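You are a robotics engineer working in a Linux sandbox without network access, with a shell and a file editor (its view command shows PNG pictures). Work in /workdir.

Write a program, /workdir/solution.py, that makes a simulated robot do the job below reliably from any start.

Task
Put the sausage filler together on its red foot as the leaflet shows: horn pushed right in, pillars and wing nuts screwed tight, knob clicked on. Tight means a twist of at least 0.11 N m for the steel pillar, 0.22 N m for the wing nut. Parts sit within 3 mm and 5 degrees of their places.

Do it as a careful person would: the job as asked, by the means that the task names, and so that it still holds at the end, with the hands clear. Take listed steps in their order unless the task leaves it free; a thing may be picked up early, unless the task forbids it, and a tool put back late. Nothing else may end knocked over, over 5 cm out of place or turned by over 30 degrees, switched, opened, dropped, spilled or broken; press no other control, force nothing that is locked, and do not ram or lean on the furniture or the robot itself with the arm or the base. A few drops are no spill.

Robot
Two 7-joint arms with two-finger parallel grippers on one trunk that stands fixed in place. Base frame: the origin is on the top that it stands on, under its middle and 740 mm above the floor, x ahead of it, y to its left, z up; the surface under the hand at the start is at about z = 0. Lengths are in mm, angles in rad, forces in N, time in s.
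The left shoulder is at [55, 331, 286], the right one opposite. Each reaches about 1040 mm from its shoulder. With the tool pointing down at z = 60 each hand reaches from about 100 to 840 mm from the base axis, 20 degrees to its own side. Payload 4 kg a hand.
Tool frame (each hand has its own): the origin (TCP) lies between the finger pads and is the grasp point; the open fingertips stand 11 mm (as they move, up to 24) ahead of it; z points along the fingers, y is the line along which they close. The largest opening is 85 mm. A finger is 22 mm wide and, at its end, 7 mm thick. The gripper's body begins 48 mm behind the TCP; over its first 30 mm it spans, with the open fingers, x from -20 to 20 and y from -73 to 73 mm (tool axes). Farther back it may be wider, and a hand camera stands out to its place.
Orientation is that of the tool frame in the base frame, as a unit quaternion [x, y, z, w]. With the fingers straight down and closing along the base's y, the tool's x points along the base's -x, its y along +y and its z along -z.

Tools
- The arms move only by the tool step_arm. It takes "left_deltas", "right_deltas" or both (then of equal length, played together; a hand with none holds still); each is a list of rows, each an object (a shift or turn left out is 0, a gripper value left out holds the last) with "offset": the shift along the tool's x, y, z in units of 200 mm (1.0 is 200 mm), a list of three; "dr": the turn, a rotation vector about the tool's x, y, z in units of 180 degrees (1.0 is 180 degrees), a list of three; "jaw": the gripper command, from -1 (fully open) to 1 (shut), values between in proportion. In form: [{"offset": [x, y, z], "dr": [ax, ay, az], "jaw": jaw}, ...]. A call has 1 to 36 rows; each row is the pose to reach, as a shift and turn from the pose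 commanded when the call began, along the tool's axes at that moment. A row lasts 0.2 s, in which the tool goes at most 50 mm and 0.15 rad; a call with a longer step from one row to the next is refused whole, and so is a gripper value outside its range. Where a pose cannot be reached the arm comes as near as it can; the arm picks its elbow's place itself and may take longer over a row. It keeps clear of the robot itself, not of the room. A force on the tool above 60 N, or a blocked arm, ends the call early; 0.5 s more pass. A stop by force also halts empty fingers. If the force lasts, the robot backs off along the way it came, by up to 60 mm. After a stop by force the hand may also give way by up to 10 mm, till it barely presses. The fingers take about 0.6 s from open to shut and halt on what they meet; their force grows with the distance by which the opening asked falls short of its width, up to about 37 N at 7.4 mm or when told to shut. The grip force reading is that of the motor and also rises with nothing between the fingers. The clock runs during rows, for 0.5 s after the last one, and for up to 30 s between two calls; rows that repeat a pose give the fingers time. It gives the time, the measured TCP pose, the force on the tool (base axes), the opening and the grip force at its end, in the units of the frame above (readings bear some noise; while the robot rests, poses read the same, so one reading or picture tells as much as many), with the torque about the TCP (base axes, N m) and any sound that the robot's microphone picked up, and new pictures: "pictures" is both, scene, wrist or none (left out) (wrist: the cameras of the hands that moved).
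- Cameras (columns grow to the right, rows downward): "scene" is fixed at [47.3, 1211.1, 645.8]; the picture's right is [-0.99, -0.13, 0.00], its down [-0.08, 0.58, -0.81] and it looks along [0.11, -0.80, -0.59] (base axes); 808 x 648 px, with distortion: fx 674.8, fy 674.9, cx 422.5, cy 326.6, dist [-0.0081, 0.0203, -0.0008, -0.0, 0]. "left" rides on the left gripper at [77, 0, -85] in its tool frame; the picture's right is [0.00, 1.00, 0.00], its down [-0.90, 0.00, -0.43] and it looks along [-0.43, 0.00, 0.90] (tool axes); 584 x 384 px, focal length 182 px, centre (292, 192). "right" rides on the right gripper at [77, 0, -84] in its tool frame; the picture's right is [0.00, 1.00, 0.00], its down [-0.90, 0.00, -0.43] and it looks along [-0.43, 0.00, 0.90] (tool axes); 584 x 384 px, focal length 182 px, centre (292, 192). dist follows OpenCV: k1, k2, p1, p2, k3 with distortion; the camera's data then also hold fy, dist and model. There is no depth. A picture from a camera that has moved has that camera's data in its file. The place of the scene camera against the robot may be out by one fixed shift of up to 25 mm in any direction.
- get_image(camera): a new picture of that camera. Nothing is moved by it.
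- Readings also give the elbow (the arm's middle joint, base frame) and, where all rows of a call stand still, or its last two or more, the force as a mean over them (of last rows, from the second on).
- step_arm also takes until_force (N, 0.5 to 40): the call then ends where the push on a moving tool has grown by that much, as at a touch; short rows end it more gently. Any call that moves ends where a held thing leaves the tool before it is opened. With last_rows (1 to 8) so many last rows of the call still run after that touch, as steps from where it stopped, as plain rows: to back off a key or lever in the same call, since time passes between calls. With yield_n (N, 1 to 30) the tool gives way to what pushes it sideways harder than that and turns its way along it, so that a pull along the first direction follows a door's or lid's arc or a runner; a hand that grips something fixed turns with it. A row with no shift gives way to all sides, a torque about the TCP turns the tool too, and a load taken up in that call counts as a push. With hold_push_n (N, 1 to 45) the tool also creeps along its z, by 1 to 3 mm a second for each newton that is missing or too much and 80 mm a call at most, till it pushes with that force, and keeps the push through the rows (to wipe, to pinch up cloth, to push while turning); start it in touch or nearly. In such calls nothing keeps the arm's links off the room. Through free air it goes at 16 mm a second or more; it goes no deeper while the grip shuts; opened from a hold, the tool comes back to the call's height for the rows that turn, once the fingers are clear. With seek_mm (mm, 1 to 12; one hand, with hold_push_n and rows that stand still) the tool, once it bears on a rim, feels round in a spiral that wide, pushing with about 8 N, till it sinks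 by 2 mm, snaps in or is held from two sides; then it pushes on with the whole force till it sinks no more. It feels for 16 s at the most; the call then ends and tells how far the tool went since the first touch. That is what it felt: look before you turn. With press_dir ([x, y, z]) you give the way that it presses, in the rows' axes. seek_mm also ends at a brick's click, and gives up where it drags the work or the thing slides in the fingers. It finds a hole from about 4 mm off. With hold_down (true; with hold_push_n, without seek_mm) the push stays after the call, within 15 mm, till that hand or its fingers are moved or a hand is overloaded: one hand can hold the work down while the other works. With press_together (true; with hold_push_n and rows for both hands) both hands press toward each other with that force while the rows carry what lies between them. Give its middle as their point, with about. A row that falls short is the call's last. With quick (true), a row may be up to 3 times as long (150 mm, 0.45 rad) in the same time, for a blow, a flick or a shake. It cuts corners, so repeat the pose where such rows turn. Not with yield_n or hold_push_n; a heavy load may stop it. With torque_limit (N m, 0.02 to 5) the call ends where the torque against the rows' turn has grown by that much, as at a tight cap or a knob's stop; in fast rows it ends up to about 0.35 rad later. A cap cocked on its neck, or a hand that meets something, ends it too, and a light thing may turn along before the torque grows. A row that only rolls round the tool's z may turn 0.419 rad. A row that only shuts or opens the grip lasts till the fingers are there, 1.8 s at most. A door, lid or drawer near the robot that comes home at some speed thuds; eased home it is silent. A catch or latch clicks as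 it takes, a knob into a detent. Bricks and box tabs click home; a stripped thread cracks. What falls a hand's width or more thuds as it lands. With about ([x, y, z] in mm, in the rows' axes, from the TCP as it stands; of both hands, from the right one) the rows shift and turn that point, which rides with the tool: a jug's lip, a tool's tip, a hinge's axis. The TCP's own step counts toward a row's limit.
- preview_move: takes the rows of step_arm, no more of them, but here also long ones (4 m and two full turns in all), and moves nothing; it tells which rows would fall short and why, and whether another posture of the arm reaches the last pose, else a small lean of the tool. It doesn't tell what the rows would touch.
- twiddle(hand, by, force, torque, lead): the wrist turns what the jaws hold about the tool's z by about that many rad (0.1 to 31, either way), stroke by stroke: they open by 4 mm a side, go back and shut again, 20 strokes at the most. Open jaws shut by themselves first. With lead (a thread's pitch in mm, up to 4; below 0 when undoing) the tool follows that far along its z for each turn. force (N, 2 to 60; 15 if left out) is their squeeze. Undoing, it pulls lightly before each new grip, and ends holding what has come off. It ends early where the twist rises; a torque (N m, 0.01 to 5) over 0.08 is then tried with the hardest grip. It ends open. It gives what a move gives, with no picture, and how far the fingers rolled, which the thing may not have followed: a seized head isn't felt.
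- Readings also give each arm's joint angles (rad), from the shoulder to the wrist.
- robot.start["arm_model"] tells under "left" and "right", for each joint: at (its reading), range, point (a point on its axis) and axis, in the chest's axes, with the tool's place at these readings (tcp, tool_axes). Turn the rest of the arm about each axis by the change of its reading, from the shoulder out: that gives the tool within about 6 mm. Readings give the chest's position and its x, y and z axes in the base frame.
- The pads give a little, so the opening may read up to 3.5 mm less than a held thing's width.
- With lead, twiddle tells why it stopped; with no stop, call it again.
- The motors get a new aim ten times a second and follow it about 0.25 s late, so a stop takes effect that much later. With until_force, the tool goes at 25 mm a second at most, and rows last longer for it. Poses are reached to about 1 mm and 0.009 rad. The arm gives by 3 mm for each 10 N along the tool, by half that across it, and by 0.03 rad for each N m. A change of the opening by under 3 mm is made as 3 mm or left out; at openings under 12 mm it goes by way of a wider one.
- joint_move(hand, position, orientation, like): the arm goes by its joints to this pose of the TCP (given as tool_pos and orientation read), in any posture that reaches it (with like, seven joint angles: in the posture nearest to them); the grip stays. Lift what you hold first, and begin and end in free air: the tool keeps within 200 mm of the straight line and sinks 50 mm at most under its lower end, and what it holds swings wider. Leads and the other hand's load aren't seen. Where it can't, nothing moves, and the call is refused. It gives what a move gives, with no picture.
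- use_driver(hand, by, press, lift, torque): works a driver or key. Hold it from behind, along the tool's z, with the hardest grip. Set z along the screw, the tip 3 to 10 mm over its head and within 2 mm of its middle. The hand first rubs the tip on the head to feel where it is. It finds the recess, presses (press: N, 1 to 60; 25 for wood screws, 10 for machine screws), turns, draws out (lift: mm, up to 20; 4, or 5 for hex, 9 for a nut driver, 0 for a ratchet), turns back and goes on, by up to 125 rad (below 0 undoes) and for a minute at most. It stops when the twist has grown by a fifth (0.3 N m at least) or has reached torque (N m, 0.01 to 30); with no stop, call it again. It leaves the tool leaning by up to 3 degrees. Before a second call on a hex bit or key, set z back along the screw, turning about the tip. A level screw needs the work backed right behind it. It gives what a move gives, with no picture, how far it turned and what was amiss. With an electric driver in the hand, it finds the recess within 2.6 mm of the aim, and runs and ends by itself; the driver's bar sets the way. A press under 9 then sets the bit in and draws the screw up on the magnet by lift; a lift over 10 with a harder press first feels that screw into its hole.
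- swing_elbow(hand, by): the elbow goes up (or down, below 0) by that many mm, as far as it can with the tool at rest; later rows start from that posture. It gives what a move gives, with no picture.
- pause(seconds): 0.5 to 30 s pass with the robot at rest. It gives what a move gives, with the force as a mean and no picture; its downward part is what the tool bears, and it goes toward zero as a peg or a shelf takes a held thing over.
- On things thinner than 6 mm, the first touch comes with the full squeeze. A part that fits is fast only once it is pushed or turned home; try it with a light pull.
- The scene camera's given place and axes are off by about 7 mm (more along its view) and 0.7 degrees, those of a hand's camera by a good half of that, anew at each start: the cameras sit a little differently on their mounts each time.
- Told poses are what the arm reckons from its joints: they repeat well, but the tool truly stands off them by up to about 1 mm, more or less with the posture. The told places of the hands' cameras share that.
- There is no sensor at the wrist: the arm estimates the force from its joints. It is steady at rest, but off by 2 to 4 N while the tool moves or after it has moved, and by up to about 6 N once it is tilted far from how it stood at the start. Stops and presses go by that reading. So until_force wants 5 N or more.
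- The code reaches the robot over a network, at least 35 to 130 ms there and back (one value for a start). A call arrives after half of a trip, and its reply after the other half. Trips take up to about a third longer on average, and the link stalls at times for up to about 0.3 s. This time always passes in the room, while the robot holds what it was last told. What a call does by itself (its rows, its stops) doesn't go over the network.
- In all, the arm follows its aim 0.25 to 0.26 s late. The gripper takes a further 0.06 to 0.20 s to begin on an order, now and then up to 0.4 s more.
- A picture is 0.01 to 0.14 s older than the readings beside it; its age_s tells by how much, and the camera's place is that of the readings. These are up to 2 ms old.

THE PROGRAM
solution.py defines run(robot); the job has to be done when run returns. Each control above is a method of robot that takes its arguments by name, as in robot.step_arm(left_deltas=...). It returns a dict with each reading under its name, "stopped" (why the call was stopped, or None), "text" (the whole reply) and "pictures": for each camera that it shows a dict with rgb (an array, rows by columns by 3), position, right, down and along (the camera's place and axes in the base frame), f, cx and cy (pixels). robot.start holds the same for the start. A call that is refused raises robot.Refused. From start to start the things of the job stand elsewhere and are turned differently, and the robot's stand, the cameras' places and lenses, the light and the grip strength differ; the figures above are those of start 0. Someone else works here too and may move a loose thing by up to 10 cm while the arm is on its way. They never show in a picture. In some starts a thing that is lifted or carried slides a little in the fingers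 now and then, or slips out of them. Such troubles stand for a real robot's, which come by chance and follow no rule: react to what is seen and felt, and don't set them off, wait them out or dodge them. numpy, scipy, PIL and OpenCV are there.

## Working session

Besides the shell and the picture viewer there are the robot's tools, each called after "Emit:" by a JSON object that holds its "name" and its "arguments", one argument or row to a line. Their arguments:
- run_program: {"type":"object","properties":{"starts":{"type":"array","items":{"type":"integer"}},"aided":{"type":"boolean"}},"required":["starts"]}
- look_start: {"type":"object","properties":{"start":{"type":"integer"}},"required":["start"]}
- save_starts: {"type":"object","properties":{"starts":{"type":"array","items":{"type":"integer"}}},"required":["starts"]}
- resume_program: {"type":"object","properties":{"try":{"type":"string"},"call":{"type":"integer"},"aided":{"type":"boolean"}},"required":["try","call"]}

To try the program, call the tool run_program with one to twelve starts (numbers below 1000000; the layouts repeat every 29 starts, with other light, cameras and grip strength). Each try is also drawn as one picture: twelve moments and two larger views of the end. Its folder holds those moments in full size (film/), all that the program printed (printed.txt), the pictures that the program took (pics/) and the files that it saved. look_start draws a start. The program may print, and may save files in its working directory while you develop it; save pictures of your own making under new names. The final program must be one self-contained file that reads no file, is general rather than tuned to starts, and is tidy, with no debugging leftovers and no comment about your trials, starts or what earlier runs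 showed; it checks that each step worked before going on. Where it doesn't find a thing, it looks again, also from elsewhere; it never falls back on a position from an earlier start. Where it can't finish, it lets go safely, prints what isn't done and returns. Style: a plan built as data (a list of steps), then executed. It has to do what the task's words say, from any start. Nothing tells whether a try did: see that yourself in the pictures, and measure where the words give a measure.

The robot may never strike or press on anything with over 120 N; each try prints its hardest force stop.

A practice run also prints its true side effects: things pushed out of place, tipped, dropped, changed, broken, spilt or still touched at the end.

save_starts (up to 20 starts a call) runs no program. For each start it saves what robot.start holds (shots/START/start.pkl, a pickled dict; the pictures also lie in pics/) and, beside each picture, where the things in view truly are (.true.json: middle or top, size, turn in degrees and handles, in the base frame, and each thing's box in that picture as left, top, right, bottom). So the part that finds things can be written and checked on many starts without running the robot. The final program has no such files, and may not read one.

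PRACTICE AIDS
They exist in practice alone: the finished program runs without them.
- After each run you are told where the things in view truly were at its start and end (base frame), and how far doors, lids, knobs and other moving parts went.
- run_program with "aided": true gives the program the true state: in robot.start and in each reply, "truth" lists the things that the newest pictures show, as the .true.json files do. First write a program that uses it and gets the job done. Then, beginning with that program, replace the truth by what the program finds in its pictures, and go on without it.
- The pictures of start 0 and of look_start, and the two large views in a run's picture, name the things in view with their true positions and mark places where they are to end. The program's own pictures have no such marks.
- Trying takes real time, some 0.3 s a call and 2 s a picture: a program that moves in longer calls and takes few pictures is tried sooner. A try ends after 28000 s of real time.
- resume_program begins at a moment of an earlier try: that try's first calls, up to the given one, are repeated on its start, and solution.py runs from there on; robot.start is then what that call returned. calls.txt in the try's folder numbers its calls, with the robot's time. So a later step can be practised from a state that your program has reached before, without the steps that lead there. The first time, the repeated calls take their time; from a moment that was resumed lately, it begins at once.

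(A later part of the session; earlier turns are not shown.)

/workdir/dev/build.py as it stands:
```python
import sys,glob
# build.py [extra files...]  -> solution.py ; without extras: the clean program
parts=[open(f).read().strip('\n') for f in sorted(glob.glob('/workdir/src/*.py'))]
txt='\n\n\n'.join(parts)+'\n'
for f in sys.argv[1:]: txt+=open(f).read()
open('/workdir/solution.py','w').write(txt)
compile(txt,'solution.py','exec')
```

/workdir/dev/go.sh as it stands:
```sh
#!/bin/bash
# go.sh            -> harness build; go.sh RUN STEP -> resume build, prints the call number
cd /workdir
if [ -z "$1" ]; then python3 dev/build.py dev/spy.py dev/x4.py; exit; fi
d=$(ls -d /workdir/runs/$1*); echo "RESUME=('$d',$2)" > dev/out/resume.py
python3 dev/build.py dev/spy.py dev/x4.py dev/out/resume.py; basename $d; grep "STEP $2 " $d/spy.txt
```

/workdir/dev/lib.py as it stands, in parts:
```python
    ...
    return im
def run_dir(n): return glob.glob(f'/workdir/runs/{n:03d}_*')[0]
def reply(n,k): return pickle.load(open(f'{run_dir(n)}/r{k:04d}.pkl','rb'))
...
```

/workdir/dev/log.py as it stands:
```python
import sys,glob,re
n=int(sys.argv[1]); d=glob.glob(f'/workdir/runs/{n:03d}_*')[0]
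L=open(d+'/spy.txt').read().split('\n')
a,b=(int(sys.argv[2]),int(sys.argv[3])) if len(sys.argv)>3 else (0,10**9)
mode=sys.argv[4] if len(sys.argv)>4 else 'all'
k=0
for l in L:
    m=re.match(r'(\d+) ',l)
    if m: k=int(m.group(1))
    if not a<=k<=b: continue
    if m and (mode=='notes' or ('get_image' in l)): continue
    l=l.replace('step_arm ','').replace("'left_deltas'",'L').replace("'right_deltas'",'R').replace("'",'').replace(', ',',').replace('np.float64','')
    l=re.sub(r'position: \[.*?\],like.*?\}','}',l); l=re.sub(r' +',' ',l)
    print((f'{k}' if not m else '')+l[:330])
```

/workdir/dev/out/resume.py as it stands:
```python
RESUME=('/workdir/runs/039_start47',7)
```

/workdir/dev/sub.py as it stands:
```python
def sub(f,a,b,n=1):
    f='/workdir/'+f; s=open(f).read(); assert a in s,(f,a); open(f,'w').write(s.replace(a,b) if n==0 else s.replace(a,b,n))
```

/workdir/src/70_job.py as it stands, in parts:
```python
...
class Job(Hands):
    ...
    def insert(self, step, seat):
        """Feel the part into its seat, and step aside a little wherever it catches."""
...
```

```bash
cd /workdir
dev/go.sh
```

```text
(no output)
```

Emit:
{"name": "run_program", "arguments": {
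  "starts": [58,59,79],
  "aided": true
}}

```text
start 58: the program ran to its end; ended at 1209 s after 560 calls; force stops 0; side effects: none; picture: runs/041_start58/film.png
truly, at the start (base frame, mm): orange seal ring middle [115.0, 222.0, 4.0], turned 111.0 degrees; steel barrel middle [213.0, 356.0, 45.0], turned -95.0 degrees; white piston middle [280.0, 203.0, 66.0], turned 38.0 degrees; red crossbar middle [429.0, 511.0, 7.0], turned 95.0 degrees; rubber buffer middle [421.0, 165.0, 7.0], turned 131.0 degrees; white filling horn middle [266.0, 751.0, 13.0], turned -110.0 degrees; steel pillar middle [285.0, 622.0, 88.0], turned -77.0 degrees; steel pillar middle [344.0, 636.0, 88.0], turned -77.0 degrees; wing nut middle [96.0, 805.0, 11.0], turned 90.0 degrees; wing nut middle [174.0, 720.0, 11.0], turned -165.0 degrees; wooden push knob middle [375.0, 313.0, 17.0], turned 147.0 degrees; blue link middle [357.0, 20.0, 8.0], turned -94.0 degrees; green resistor block middle [364.0, 104.0, 11.0], turned -87.0 degrees; blue link middle [295.0, 23.0, 8.0], turned -89.0 degrees; blue link middle [302.0, 103.0, 8.0], turned -87.0 degrees; blue link middle [235.0, 20.0, 8.0], turned -87.0 degrees
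truly, at the end (base frame, mm): orange seal ring middle [310.0, 469.0, 59.0], turned 60.0 degrees; steel barrel middle [311.0, 469.0, 108.0], turned -5.0 degrees; white piston middle [310.0, 469.0, 141.0], turned 174.0 degrees; red crossbar middle [310.0, 469.0, 161.0], turned 90.0 degrees; rubber buffer middle [310.0, 469.0, 175.0], turned 39.0 degrees; white filling horn middle [220.0, 470.0, 32.0], turned -90.0 degrees; steel pillar middle [310.0, 408.0, 102.0], turned -165.0 degrees; steel pillar middle [310.0, 532.0, 102.0], turned -166.0 degrees; wing nut middle [310.0, 408.0, 178.0], turned 51.0 degrees; wing nut middle [310.0, 532.0, 178.0], turned 52.0 degrees; wooden push knob middle [310.0, 469.0, 210.0], turned -109.0 degrees; white back panel middle [332.0, 925.0, 112.0], turned 90.0 degrees; clear front panel middle [372.0, 925.0, 112.0], turned 90.0 degrees; pillar block middle [313.0, 628.0, 13.0], turned 12.0 degrees; notched end panel middle [412.0, 925.0, 112.0], turned 90.0 degrees; notched end panel middle [452.0, 925.0, 112.0], turned 90.0 degrees
horn: done
pillar: done
pillar: done
ring: done
barrel: done
piston: done
crossbar: done
nut: done
nut: done
buffer: done
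knob: done

start 59: the program ran to its end; ended at 972 s after 462 calls; force stops 0; side effects: none; picture: runs/041_start59/film.png
truly, at the start (base frame, mm): orange seal ring middle [0.0, 122.0, 4.0], turned 0.0 degrees; steel barrel middle [121.0, 202.0, 45.0], turned -163.0 degrees; white piston middle [192.0, -74.0, 66.0], turned 173.0 degrees; red crossbar middle [201.0, 394.0, 7.0], turned 62.0 degrees; rubber buffer middle [159.0, 129.0, 7.0], turned 118.0 degrees; white filling horn middle [411.0, 208.0, 13.0], turned -164.0 degrees; steel pillar middle [277.0, 185.0, 88.0], turned -125.0 degrees; steel pillar middle [326.0, 150.0, 88.0], turned -125.0 degrees; wing nut middle [333.0, 392.0, 11.0], turned -125.0 degrees; wing nut middle [514.0, 204.0, 11.0], turned 133.0 degrees; wooden push knob middle [124.0, -209.0, 17.0], turned 108.0 degrees; white back panel middle [535.0, 349.0, 112.0], turned 45.0 degrees; clear front panel middle [563.0, 321.0, 112.0], turned 45.0 degrees; notched end panel middle [592.0, 292.0, 112.0], turned 45.0 degrees; sausage filler leaflet middle [395.0, -181.0, 133.0], turned -137.0 degrees; notched end panel middle [620.0, 264.0, 112.0], turned 45.0 degrees
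truly, at the end (base frame, mm): orange seal ring middle [0.0, 122.0, 4.0], turned 0.0 degrees; steel barrel middle [121.0, 202.0, 45.0], turned -163.0 degrees; red crossbar middle [201.0, 394.0, 7.0], turned 62.0 degrees; rubber buffer middle [160.0, 129.0, 7.0], turned 117.0 degrees; white filling horn middle [115.0, 141.0, 13.0], turned 31.0 degrees; steel pillar middle [258.0, 268.0, 16.0], turned 30.0 degrees; steel pillar middle [311.0, 271.0, 9.0], turned 139.0 degrees; wing nut middle [333.0, 392.0, 11.0], turned -125.0 degrees; wing nut middle [514.0, 204.0, 11.0], turned 133.0 degrees; wooden push knob middle [119.0, -206.0, 17.0], turned 107.0 degrees
horn: the pillar is not where it was
horn: the horn is not where it was
horn: the horn does not show in the fingers
horn: the horn is not where it was
horn: the horn is not where it was
horn: the horn is not where it was
Stopped, as the horn could not be fitted. Not done: horn, pillar, pillar, ring, barrel, piston, crossbar, nut, nut, buffer, knob.

start 79: the program ran to its end; ended at 1965 s after 984 calls; force stops 0; side effects: none; picture: runs/041_start79/film.png
truly, at the start (base frame, mm): orange seal ring middle [104.0, 16.0, 4.0], turned 2.0 degrees; steel barrel middle [130.0, -135.0, 45.0], turned -175.0 degrees; white piston middle [173.0, -268.0, 66.0], turned 106.0 degrees; red crossbar middle [114.0, 187.0, 7.0], turned 107.0 degrees; rubber buffer middle [345.0, -73.0, 7.0], turned 86.0 degrees; white filling horn middle [297.0, 290.0, 13.0], turned -75.0 degrees; steel pillar middle [247.0, 178.0, 88.0], turned -88.0 degrees; steel pillar middle [307.0, 180.0, 88.0], turned -88.0 degrees; wing nut middle [192.0, 329.0, 11.0], turned 112.0 degrees; wing nut middle [419.0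, 258.0, 11.0], turned 5.0 degrees; wooden push knob middle [240.0, -140.0, 17.0], turned 114.0 degrees; sausage filler leaflet middle [527.0, -5.0, 133.0], turned -99.0 degrees; notched end panel middle [402.0, 475.0, 112.0], turned 90.0 degrees; notched end panel middle [362.0, 475.0, 112.0], turned 90.0 degrees; pillar block middle [277.0, 179.0, 13.0], turned 2.0 degrees; clear front panel middle [322.0, 475.0, 112.0], turned 90.0 degrees
truly, at the end (base frame, mm): orange seal ring middle [267.0, 65.0, 42.0], turned 1.0 degrees; steel barrel middle [260.0, 19.0, 100.0], turned 93.0 degrees; white piston middle [261.0, 20.0, 141.0], turned 15.0 degrees; red crossbar middle [260.0, 19.0, 161.0], turned 91.0 degrees; rubber buffer middle [345.0, -73.0, 7.0], turned 86.0 degrees; white filling horn middle [170.0, 20.0, 32.0], turned -90.0 degrees; steel pillar middle [260.0, 82.0, 102.0], turned 0.0 degrees; steel pillar middle [260.0, -42.0, 102.0], turned 46.0 degrees; wing nut middle [400.0, 103.0, 8.0], turned 135.0 degrees; wing nut middle [170.0, 277.0, 8.0], turned -143.0 degrees; wooden push knob middle [240.0, -140.0, 17.0], turned 114.0 degrees; clear front panel middle [322.0, 475.0, 112.0], turned 90.0 degrees; white back panel middle [282.0, 475.0, 112.0], turned 90.0 degrees; notched end panel middle [362.0, 475.0, 112.0], turned 90.0 degrees; notched end panel middle [402.0, 475.0, 112.0], turned 90.0 degrees; circuit leaflet middle [518.0, -630.0, 133.0], turned -90.0 degrees
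horn: done
pillar: done
pillar: done
ring: done
barrel: done
piston: done
crossbar: done
nut: the nut has fallen off
nut: the part slipped out of the fingers
nut: the nut has fallen off
nut: the nut is not where it was
nut: joint_move was refused: it found no way there; nothing moved
nut: the grip on the nut reads 9.5 mm
Stopped, as the nut could not be fitted. Not done: nut, nut, buffer, knob.
Perhaps not done: the barrel does not show in its place.
```

```bash
cd /workdir && sed -i "s|d=glob.glob(f'/workdir/runs/{n:03d}_\*')\[0\]|d=rd(sys.argv[1])|; s|^n=int(sys.argv\[1\]); |def rd(a):\n    n,_,s=a.partition(':'); return glob.glob(f'/workdir/runs/{int(n):03d}_start{s or chr(42)}')[0]\n|" dev/log.py && python3 - <<'E'
import sys; sys.path.insert(0,'dev')
from sub import sub
sub('dev/lib.py',"def run_dir(n): return glob.glob(f'/workdir/runs/{n:03d}_*')[0]","def run_dir(a):\n    n,_,s=str(a).partition(':'); return glob.glob(f'/workdir/runs/{int(n):03d}_start{s or chr(42)}')[0]")
sub('dev/go.sh','d=$(ls -d /workdir/runs/$1*);','d=$(ls -d /workdir/runs/${1/:/_start}*);')
E
python3 dev/log.py 41:59 0 500 notes | cut -c1-230 | head -130
```

```text
67 # sightings foot [(0.28,188,47,37),(0.25,200,36,37),(0.07,215,90,37),(0.06,257,95,38)]
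67 # search foot (array([188., 47., 37.]),no truth)
67 # > circle 
75 # fit foot n=8 sup=0.35 moved [ 0.36 5.79 -0. ] no truth
75 # > circle 
84 # fit foot n=9 sup=0.40 moved [1.15 4.41 0. ] no truth
84 # sightings block [(0.41,299,177,8),(0.1,426,223,8),(0.09,293,-337,8),(0.08,327,-331,8)]
84 # sightings horn [(0.47,408,217,13),(0.23,416,190,13),(0.12,332,-112,13),(0.11,207,-229,13)]
84 # sightings pillar [(0.38,323,159,88),(0.37,275,194,88),(0.32,323,159,72),(0.31,275,194,72)]
84 # sightings ring [(0.23,-4,132,4),(0.05,105,-204,4),(0.05,531,232,4),(0.03,87,418,4)]
84 # sightings barrel [(0.41,118,212,45),(0.09,31,5,45),(0.06,552,242,45),(0.04,302,-147,45)]
84 # sightings piston [(0.29,189,-67,66),(0.15,124,211,66),(0.13,180,52,66),(0.12,271,201,66)]
84 # sightings crossbar [(0.65,197,404,7),(0.16,212,20,7),(0.16,224,33,7),(0.08,201,95,7)]
84 # sightings nut [(0.45,330,401,10),(0.34,511,214,10),(0.17,334,413,10),(0.1,385,-92,10)]
84 # sightings buffer [(0.4,156,138,7),(0.12,301,-157,7),(0.11,236,-230,7),(0.1,249,231,7)]
84 # sightings knob [(0.55,120,-204,16),(0.14,337,160,16),(0.13,273,207,16),(0.13,196,-67,16)]
84 # search block (array([299.,177., 8.]),err [-1.73 9.11 -5. ] yaw 144.5/-35.0 tilt 0.0/0 z0 [0.0,25.0])
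84 # search horn (array([408.,217., 13.]),err [-2.82 9.41 -0.36] yaw -74.2/-164.0 tilt 0.0/90 z0 [0.0,25.0])
84 # search pillar (array([323.,159., 88.]),err [ 12.34 -111.72 79.2 ] yaw 23.8/139.0 tilt 0.0/91 z0 [-1.0,19.0])
84 # search pillar (array([275.,194., 88.]),err [ 16.51 -73.81 72.2 ] yaw 25.7/30.0 tilt 0.0/99 z0 [-8.0,40.0])
84 # search ring (array([ -4.,132., 4.]),err [-3.57 9.59 0. ] yaw -0.0/0.0 tilt 0.0/0 z0 [0.0,8.0])
84 # search barrel (array([118.,212., 45.]),err [-2.62 9.82 0. ] yaw -0.0/-163.0 tilt 0.0/0 z0 [0.0,90.0])
84 # search piston (array([189.,-67., 66.]),err [ 61.67 -43.2 49. ] yaw -0.0/-100.0 tilt 0.0/100 z0 [-25.0,59.0])
84 # search crossbar (array([197.,404., 7.]),err [-3.56 9.75 0. ] yaw 62.3/62.0 tilt 0.0/0 z0 [0.0,14.0])
84 # search nut (array([330.,401., 10.]),err [-2.77 9.42 -0.75] yaw 55.1/-125.0 tilt 0.0/0 z0 [0.0,21.0])
84 # search nut (array([511.,214., 10.]),err [-3.28 9.75 -0.75] yaw 134.2/133.0 tilt 0.0/0 z0 [0.0,21.0])
84 # search buffer (array([156.,138., 7.]),err [-2.8 9.35 0. ] yaw -0.0/118.0 tilt 0.0/0 z0 [0.0,14.0])
84 # search knob (array([ 120.,-204., 16.]),err [ 1.23 1.97 -0.5 ] yaw -0.0/107.0 tilt 0.0/0 z0 [0.0,33.0])
84 # =========== STEP 0 horn at spy call 84
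84 # > take horn right tilt 7 fits True [408.18 217.41 0.14]->[132.72 114.93 21.5 ]
88 # fit horn n=1 sup=0.68 moved [-2.9 -5.64 0. ] err [-5.72 3.77 -0.36] yaw -74.1/-164.0 tilt 0.0/90 z0 [0.0,25.0]
88 # fit pillar n=1 sup=0.10 moved [ -6.07 -14.72 0. ] err [ 6.27 -126.44 79.2 ] yaw 18.4/139.0 tilt 0.0/91 z0 [-1.0,19.0]
88 ## horn: the pillar is not where it was
88 # > recover 
89 # > look_round 
89 # > circle 
98 # fit block n=4 sup=0.24 moved [ 1.53 -6.6 0. ] err [-0.2 2.51 -5. ] yaw 144.7/-35.0 tilt 0.0/0 z0 [0.0,25.0]
98 # fit horn n=4 sup=0.27 moved [-0.49 3.37 0. ] err [-6.21 7.13 -0.36] yaw -74.0/-164.0 tilt 0.0/90 z0 [0.0,25.0]
98 # fit pillar n=4 sup=0.09 moved [-0.62 1.8 0. ] err [ 15.89 -72.01 72.2 ] yaw 26.6/30.0 tilt 0.0/99 z0 [-8.0,40.0]
98 # fit nut n=4 sup=0.32 moved [-2.7 -2.43 0. ] err [-5.97 7.32 -0.75] yaw 133.7/133.0 tilt 0.0/0 z0 [0.0,21.0]
98 # sightings pillar [(0.14,331,255,10),(0.13,262,281,10),(0.13,319,269,10),(0.1,417,199,10)]
98 # search pillar LOST
98 # search pillar LOST
98 # > look_round 
98 # > circle 
106 # fit block n=4 sup=0.15 moved [-5.3 -4.52 0. ] err [-5.5 -2.01 -5. ] yaw 141.4/-35.0 tilt 0.0/0 z0 [0.0,25.0]
106 # fit horn n=4 sup=0.30 moved [2.06 0.56 0. ] err [-4.15 7.69 -0.36] yaw -74.3/-164.0 tilt 0.0/90 z0 [0.0,25.0]
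106 # fit buffer n=4 sup=0.07 moved [-1.49 1.04 0. ] err [-4.3 10.39 0. ] yaw -0.0/118.0 tilt 0.0/0 z0 [0.0,14.0]
106 # sightings block [(0.08,368,79,8),(0.07,290,133,8),(0.06,422,212,8),(0.05,254,162,8)]
106 # sightings pillar [(0.19,317,260,10),(0.18,306,271,10),(0.12,261,261,10),(0.09,405,205,10)]
106 # sightings buffer [(0.13,416,-30,7),(0.12,467,294,13),(0.11,415,-26,13),(0.09,435,8,13)]
106 # search block LOST
106 # search pillar (array([317.,260., 10.]),err [ 5.6 -10.79 0.9 ] yaw -39.4/139.0 tilt 90.0/91 z0 [-1.0,19.0])
106 # search pillar LOST
106 # search buffer LOST
106 # > look_round 
106 # > circle 
114 # fit barrel n=4 sup=0.23 moved [ 1.05 -0.49 0. ] err [-1.57 9.33 0. ] yaw -0.0/-163.0 tilt 0.0/0 z0 [0.0,90.0]
114 # sightings block [(0.1,302,164,8),(0.06,263,160,8),(0.06,329,137,8),(0.06,366,101,8)]
114 # sightings pillar [(0.17,303,269,10),(0.15,318,256,10),(0.08,252,281,10),(0.06,256,266,10)]
114 # sightings buffer [(0.12,-35,33,13),(0.1,-12,27,7),(0.09,-10,28,13),(0.08,367,-67,7)]
114 # search block LOST
114 # search pillar LOST
114 # search buffer LOST
114 # > take horn right tilt 7 fits True [406.85 215.69 0.14]->[132.72 114.93 21.5 ]
118 # fit horn n=1 sup=0.34 moved [ 2.73 12.61 0. ] err [-1.42 20.3 -0.36] yaw -73.6/-164.0 tilt 0.0/90 z0 [0.0,25.0]
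118 ## horn: the horn is not where it was
118 # > recover 
119 # > look_round 
119 # > circle 
128 # fit horn n=4 sup=0.19 moved [-0.02 -2.09 0. ] err [-1.44 18.21 -0.36] yaw -83.0/-164.0 tilt 0.0/90 z0 [0.0,25.0]
128 # fit pillar n=4 sup=0.25 moved [0.42 0.96 0. ] err [ 6.02 -9.83 0.9 ] yaw -37.2/139.0 tilt 90.0/91 z0 [-1.0,19.0]
128 # fit nut n=4 sup=0.32 moved [0.07 0.03 0. ] err [-5.91 7.35 -0.75] yaw 133.6/133.0 tilt 0.0/0 z0 [0.0,21.0]
128 # sightings block [(0.06,391,78,8),(0.06,466,396,8),(0.06,429,210,8),(0.06,641,381,8)]
128 # sightings horn [(0.15,415,204,13),(0.14,331,255,13),(0.13,319,266,13),(0.12,250,307,13)]
128 # sightings pillar [(0.14,316,272,10),(0.14,330,256,10),(0.12,261,282,10),(0.11,257,292,10)]
128 # sightings buffer [(0.18,622,273,13),(0.13,516,316,13),(0.12,517,317,7),(0.12,433,1,7)]
128 # search block LOST
128 # search horn LOST
128 # search pillar LOST
128 # search buffer LOST
128 # > look_round 
128 # > circle 
136 # fit pillar n=4 sup=0.33 moved [-0.95 -0.03 0. ] err [ 5.07 -9.86 0.9 ] yaw -38.4/139.0 tilt 90.0/91 z0 [-1.0,19.0]
136 # sightings block [(0.07,365,82,8),(0.07,426,203,8),(0.06,422,215,8),(0.06,437,222,8)]
136 # sightings horn [(0.18,322,256,13),(0.14,407,206,13),(0.1,501,290,13),(0.1,416,179,13)]
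136 # sightings pillar [(0.19,322,256,10),(0.17,309,269,10),(0.11,259,267,10),(0.1,500,210,88)]
136 # sightings buffer [(0.15,506,316,13),(0.13,413,-18,13),(0.12,415,-26,7),(0.12,508,316,7)]
136 # search block LOST
136 # search horn LOST
136 # search pillar LOST
136 # search buffer LOST
203 # sightings block [(0.21,661,165,8),(0.17,72,-493,8),(0.16,556,621,8),(0.15,222,-209,8)]
203 # sightings horn [(0.47,408,218,13),(0.27,325,267,13),(0.27,416,191,13),(0.26,309,281,13)]
203 # sightings pillar [(0.46,309,281,10),(0.41,325,267,10),(0.24,256,279,10),(0.21,408,228,10)]
203 # sightings buffer [(0.14,655,584,7),(0.14,584,248,7),(0.14,583,247,13),(0.14,-6,32,13)]
203 # search block (array([661.,165., 8.]),no truth)
203 # search horn (array([408.,218., 13.]),err [-2.6 9.84 -0.36] yaw -74.3/-164.0 tilt 0.0/90 z0 [0.0,25.0])
203 # search pillar (array([256.,279., 10.]),err [-1.61 10.63 -6.1 ] yaw 113.8/30.0 tilt 90.0/99 z0 [-8.0,40.0])
203 # search buffer (array([655.,584., 7.]),err [495.55 454.85 0. ] yaw -0.0/118.0 tilt 0.0/0 z0 [0.0,14.0])
203 # > take horn right tilt 15 fits True [408.4 217.84 0.14]->[132.72 114.93 21.5 ]
206 # fit horn n=1 sup=0.63 moved [-3.09 -6.17 0. ] err [-5.69 3.67 -0.36] yaw -74.0/-164.0 tilt 0.0/90 z0 [0.0,25.0]
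208 # feel False short [0.12 0.85 0.34] 
210 # fit horn n=1 sup=0.64 moved [-0.13 -0.11 0. ] err [-5.83 3.55 -0.36] yaw -74.1/-164.0 tilt 0.0/90 z0 [0.0,25.0]
211 # feel False short [ 0.78 -0.13 -0.56] 
213 # > insert 
213 # > bring 
216 # feel False short [-0.33 0.86 -0.65] [107.28 135.66 38.91]
217 # > see_cargo 
218 # fit horn n=1 sup=0.19 moved [-0.81 -0.13 0.18] err [-4.38 3.36 0.25] yaw -42.5/-135.0 tilt 0.7/90 z0 [35.0,61.0]
218 # fit horn n=1 sup=0.18 moved [-0.42 0.24 0.6 ] err [-3.99 3.73 0.68] yaw -44.7/-135.0 tilt 1.2/90 z0 [35.0,61.0]
218 # fit horn n=1 sup=0.18 moved [-1.24 0.14 1.28] err [-4.81 3.63 -3.64] yaw -42.8/-135.0 tilt 0.6/90 z0 [35.0,61.0]
218 # fit horn n=1 sup=0.18 moved [-1.51 0.48 4.35] err [-5.07 3.97 -5.57] yaw -42.9/-135.0 tilt 6.3/90 z0 [35.0,61.0]
218 ## horn: the horn does not show in the fingers
218 # > recover 
218 # > see_cargo 
219 # fit horn n=1 sup=0.18 moved [-0.8 -0.13 0.2 ] err [-4.36 3.37 0.39] yaw -42.5/-135.0 tilt 0.7/90 z0 [35.0,61.0]
219 # fit horn n=1 sup=0.20 moved [-0.83 -0.16 0.78] err [-4.39 3.34 0.97] yaw -42.5/-135.0 tilt 1.8/90 z0 [35.0,61.0]
219 # fit horn n=1 sup=0.16 moved [-1.05 -0.02 3.51] err [-4.61 3.48 -1.31] yaw -42.8/-135.0 tilt 3.7/90 z0 [35.0,61.0]
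219 # fit horn n=1 sup=0.18 moved [-1.5 0.44 4.41] err [-5.06 3.94 -5.4 ] yaw -42.9/-135.0 tilt 6.0/90 z0 [35.0,61.0]
219 # > let_go 
220 # > look_round 
220 # > circle 
231 # fit ring n=4 sup=0.40 moved [ 1.78 -0.08 0. ] err [-1.79 9.51 0. ] yaw -0.0/0.0 tilt 0.0/0 z0 [0.0,8.0]
231 # fit barrel n=4 sup=0.22 moved [ 0.68 -0.16 0. ] err [-0.89 9.17 0. ] yaw -0.0/-163.0 tilt 0.0/0 z0 [0.0,90.0]
231 # sightings horn [(0.18,124,143,13),(0.1,327,246,13),(0.09,256,280,13),(0.08,42,211,13)]
231 # search horn LOST
298 # sightings horn [(0.27,325,266,13),(0.26,309,281,13),(0.23,255,279,13),(0.22,112,151,13)]
298 # search horn (array([112.,151., 13.]),err [-3.02 9.74 -0.36] yaw -58.7/31.0 tilt 0.0/90 z0 [0.0,25.0])
298 # > take horn right tilt 7 fits True [111.98 150.74 0.14]->[132.72 114.93 21.5 ]
```

View /workdir/runs/041_start59/film.png

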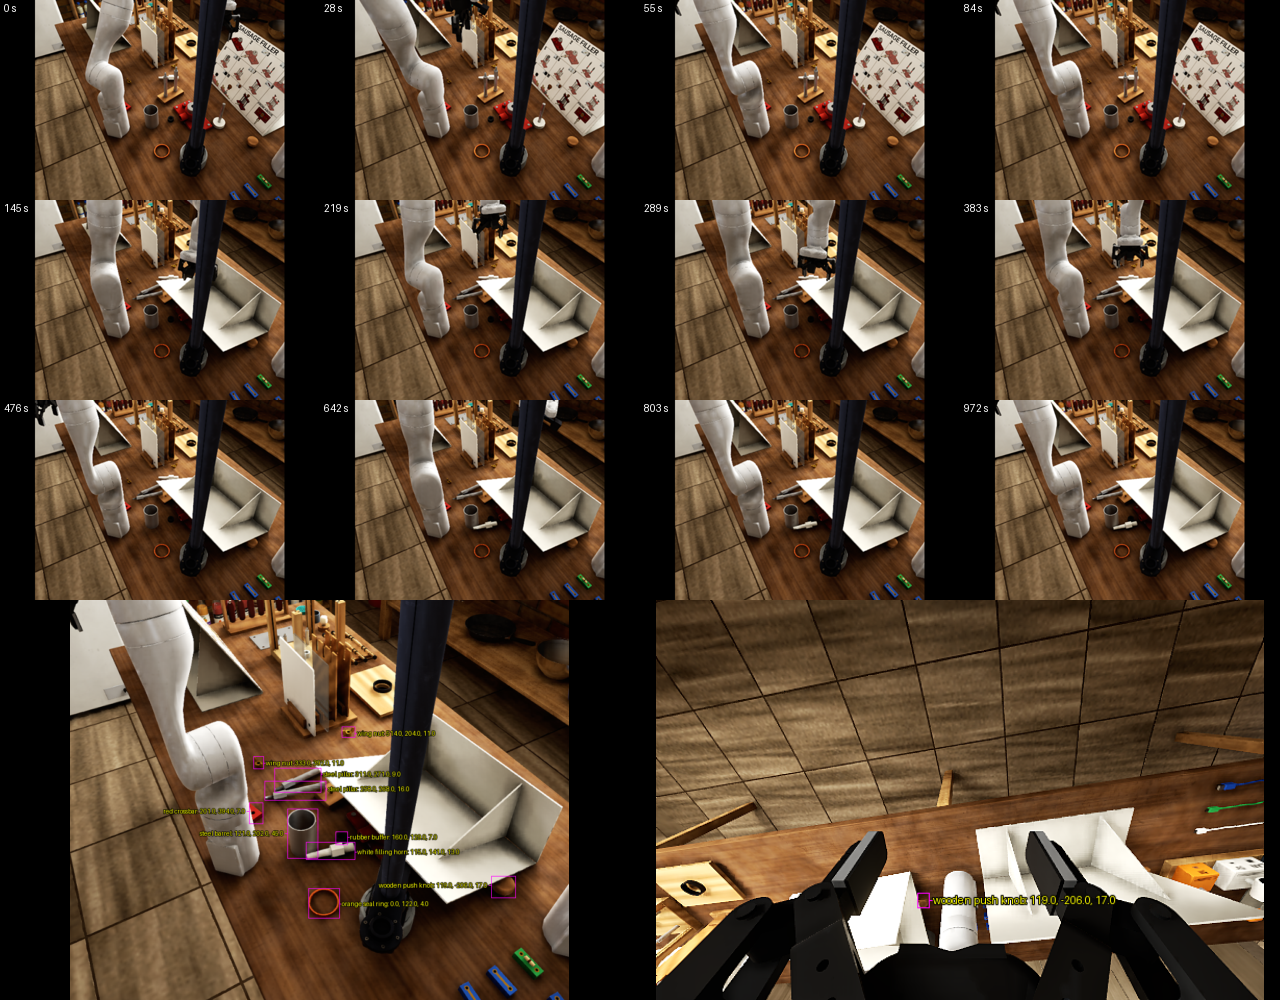

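```bash
cd /workdir && python3 dev/log.py 41:59 63 86 | cut -c1-230 | grep -v "sightings\|search"; python3 dev/log.py 41:79 0 2000 notes | cut -c1-200 | grep -v "sightings" | awk '/STEP 3/,/STEP 5/' | head -120
```

```text
64 84.7 {R: 2} p=[334.3,-810.4,329.9] F=[0.5,1.0,-0.4] T=[-0.35,0.29,0.02] w=85.3 g=0.1 q=-0.84,0.38,0.15,1.37,0.16,1.11,2.49 
66 86.1 joint_move {hand: right,} p=[285.3,-869.4,330.0] F=[2.4,-1.1,-0.4] T=[0.1,0.54,-0.01] w=85.3 g=0.0 q=-0.86,0.39,0.31,1.41,0.08,0.96,2.67 
67 # > circle 
68 112.4 joint_move {hand: right,} p=[246.0,34.8,210.3] F=[0.2,0.8,0.9] T=[-0.14,0.1,-0.06] w=85.3 g=0.1 q=1.10,0.34,0.01,1.77,-0.00,1.03,-2.29 
70 117.6 joint_move {hand: right,} p=[246.3,34.5,188.4] F=[-0.4,-1.1,0.9] T=[0.03,-0.05,0.08] w=85.3 g=0.0 q=1.07,0.37,-0.03,1.81,0.01,0.96,-0.80 
72 123.8 joint_move {hand: right,} p=[245.6,34.2,189.1] F=[0.8,0.8,0.5] T=[-0.24,0.24,0.08] w=85.3 g=0.0 q=1.06,0.37,-0.04,1.81,0.02,0.96,0.78 
74 129.2 joint_move {hand: right,} p=[245.5,34.1,189.1] F=[1.1,0.7,0.1] T=[-0.15,0.18,0.11] w=85.3 g=0.1 q=1.03,0.37,-0.09,1.81,0.04,0.96,2.27 
75 # fit foot n=8 sup=0.35 moved [ 0.36 5.79 -0. ] no truth
75 # > circle 
76 137.2 joint_move {hand: right,} p=[309.5,-680.2,360.4] F=[0.7,1.3,-1.4] T=[-0.15,0.19,-0.03] w=85.3 g=0.1 q=-0.93,0.28,0.04,1.36,-0.01,1.50,0.02 
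77 144.6 joint_move {hand: left,} p=[229.9,47.4,188.3] F=[0.8,-0.7,1.4] T=[0.17,0.17,-0.2] w=85.3 g=0.1 q=1.01,0.21,-0.01,2.05,-0.00,0.88,2.30 
79 149.9 joint_move {hand: left,} p=[230.3,47.3,188.2] F=[-0.2,-0.9,-0.6] T=[0.12,0.04,-0.22] w=85.3 g=0.0 q=1.03,0.21,0.01,2.05,-0.01,0.88,0.81 
81 155.4 joint_move {hand: left,} p=[230.2,47.4,188.5] F=[-0.7,0.1,-1.4] T=[0.21,0.0,-0.11] w=85.3 g=0.1 q=1.03,0.21,0.01,2.05,-0.00,0.89,-0.79 
83 160.6 joint_move {hand: left,} p=[230.0,47.5,188.3] F=[-0.3,-1.0,0.4] T=[0.08,-0.02,0.03] w=85.3 g=0.1 q=1.02,0.21,-0.01,2.05,0.01,0.88,-2.30 
84 # fit foot n=9 sup=0.40 moved [1.15 4.41 0. ] no truth
84 # =========== STEP 0 horn at spy call 84
84 # > take horn right tilt 7 fits True [408.18 217.41 0.14]->[132.72 114.93 21.5 ]
85 191.9 {L: 2} p=[229.6,47.5,247.1] F=[0.3,-0.9,0.7] T=[0.03,0.2,-0.23] w=85.3 g=0.0 q=1.02,0.12,-0.01,1.94,0.01,1.08,-2.30 
86 199.3 joint_move {hand: left,} p=[309.6,680.1,359.1] F=[-0.9,-0.9,-0.1] T=[0.24,-0.23,-0.13] w=85.3 g=0.0 q=-0.92,0.28,0.04,1.36,-0.01,1.50,0.01 
164 # =========== STEP 3 ring at spy call 164
164 # > take ring left tilt 0 fits True [103.6 16.01 0. ]->[260.65 20.28 55. ]
167 # fit ring n=1 sup=0.75 moved [ 0.61 -0.17 0. ] err [ 0.21 -0.15 0. ] yaw 180.0/2.0 tilt 0.0/0 z0 [0.0,8.0]
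167 # fit barrel n=1 sup=0.78 moved [-0.05 0.28 0. ] err [0.58 0.99 0. ] yaw -0.0/-175.0 tilt 0.0/0 z0 [0.0,90.0]
169 # feel False short [-0.51 -0.15 -0.28] 
171 # fit ring n=1 sup=0.67 moved [-0.44 -0.38 0. ] err [-0.23 -0.54 0. ] yaw 180.0/2.0 tilt 0.0/0 z0 [0.0,8.0]
172 # feel False short [ 0.73 0.74 -0.38] 
174 # > insert 
174 # > bring 
177 # feel False short [ 0.1 0.78 -0.3 ] [260.87 21.04 98.81]
178 # > see_cargo 
179 # fit ring n=1 sup=0.15 moved [ 0.4 0.91 -0.13] err [ -6.47 -12.94 5.9 ] yaw 60.2/-91.0 tilt 1.5/25 z0 [76.0,110.0]
179 # fit ring n=1 sup=0.19 moved [ 1.04 1.88 -1.99] err [ -5.82 -11.98 4.04] yaw 60.2/-91.0 tilt 2.7/25 z0 [76.0,110.0]
179 # fit ring n=1 sup=0.17 moved [ 0.37 0.59 -2.32] err [ -6.49 -13.27 -1.29] yaw 60.1/-91.0 tilt 7.0/25 z0 [76.0,110.0]
179 # fit ring n=1 sup=0.31 moved [ 0.68 1.3 -5.22] err [ -6.19 -12.56 -9.18] yaw 60.2/-91.0 tilt 21.6/25 z0 [76.0,110.0]
183 # feel True short [-0.11 0.25 28.74] [260.74 20.27 80.99]
187 # feel True short [ 0.2 -1.14 24.44] [261.29 19.44 76.44]
191 # feel True short [-1.32 -0.46 26.84] [259.58 19.8 78.96]
195 # feel True short [-0.01 -0.35 29.34] [260.88 21.18 81.4 ]
199 # feel True short [-1.25 0.24 28.84] [260.72 21.5 80.72]
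203 # feel True short [-1.65 -0.16 25.84] [260.27 19.8 77.76]
207 # feel True short [-0.41 0.15 25.14] [260.76 19.4 77.25]
211 # feel True short [-0.87 -1.05 22.44] [258.59 18.8 74.26]
211 # > let_go 
217 # feel False short [-0.45 0.42 0.29] 
219 # feel False short [0.25 0.52 0.19] 
219 # > shows_in_place 
222 # fit ring n=1 sup=0.29 moved [-0.22 1.91 -0. ] err [ -6.56 -42.81 17. ] yaw 59.9/1.0 tilt 0.8/90 z0 [2.0,81.0]
222 ## ring: done
222 # =========== STEP 4 barrel at spy call 222
222 # > take barrel left tilt 7 fits True [ 130.58 -134.01 0. ]->[260.65 20.28 63. ]
225 # fit barrel n=1 sup=0.82 moved [ 0.01 -0.63 0. ] err [0.59 0.36 0. ] yaw 15.0/-175.0 tilt 0.0/0 z0 [0.0,90.0]
225 # fit piston n=1 sup=0.57 moved [-0.44 -1.03 0. ] err [-0.24 -0.47 0. ] yaw -0.0/106.0 tilt 0.0/0 z0 [0.0,132.0]
227 # feel False short [-0.23 -0.14 -0.04] 
229 # fit barrel n=1 sup=0.74 moved [-0.14 0.11 0. ] err [0.45 0.47 0. ] yaw 15.0/-175.0 tilt 0.0/0 z0 [0.0,90.0]
229 # fit piston n=1 sup=0.50 moved [-0.24 0.2 0. ] err [-0.48 -0.27 0. ] yaw -0.0/106.0 tilt 0.0/0 z0 [0.0,132.0]
230 # feel False short [-0.19 -0.25 -0.74] 
232 # > insert 
232 # > bring 
235 # feel False short [-0.49 0.55 -0.8 ] [260.18 20.79 98.2 ]
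236 # > see_cargo 
237 # fit barrel n=1 sup=0.58 moved [ 0.36 -0.15 -0.08] err [0.62 0.01 0.09] yaw -74.8/94.0 tilt 0.5/0 z0 [95.0,185.0]
237 # fit barrel n=1 sup=0.58 moved [ 0.35 -0.14 -0.12] err [0.62 0.01 0.06] yaw -74.8/94.0 tilt 0.5/0 z0 [95.0,185.0]
237 # fit barrel n=1 sup=0.62 moved [ 0.39 -0.42 3.86] err [ 0.65 -0.26 -0.96] yaw -74.7/94.0 tilt 0.6/0 z0 [95.0,185.0]
237 # fit barrel n=1 sup=0.37 moved [0.3 0.2 0.85] err [ 0.56 0.36 -8.97] yaw -74.8/94.0 tilt 1.2/0 z0 [95.0,185.0]
241 # feel False short [-0.04 -0.65 0.72] [260.44 20. 60.72]
241 # > let_go 
242 # > shows_in_place 
245 # fit barrel n=1 sup=0.72 moved [ 0.35 -1.29 -7.26] err [ 0.01 -0.01 0.74] yaw -75.3/93.0 tilt 0.1/0 z0 [55.0,145.0]
245 # > circle 
254 # fit barrel n=4 sup=0.79 moved [ 0.49 -0.78 -7.92] err [0.14 0.5 0.08] yaw -75.3/93.0 tilt 0.1/0 z0 [55.0,145.0]
254 # > look_round 
254 # > circle 
262 # fit buffer n=4 sup=0.78 moved [ 0.44 -0.14 0. ] err [0.5 0.11 0. ] yaw -0.0/86.0 tilt 0.0/0 z0 [0.0,14.0]
262 # search barrel LOST
262 ## barrel: done
262 # =========== STEP 5 piston at spy call 262
```

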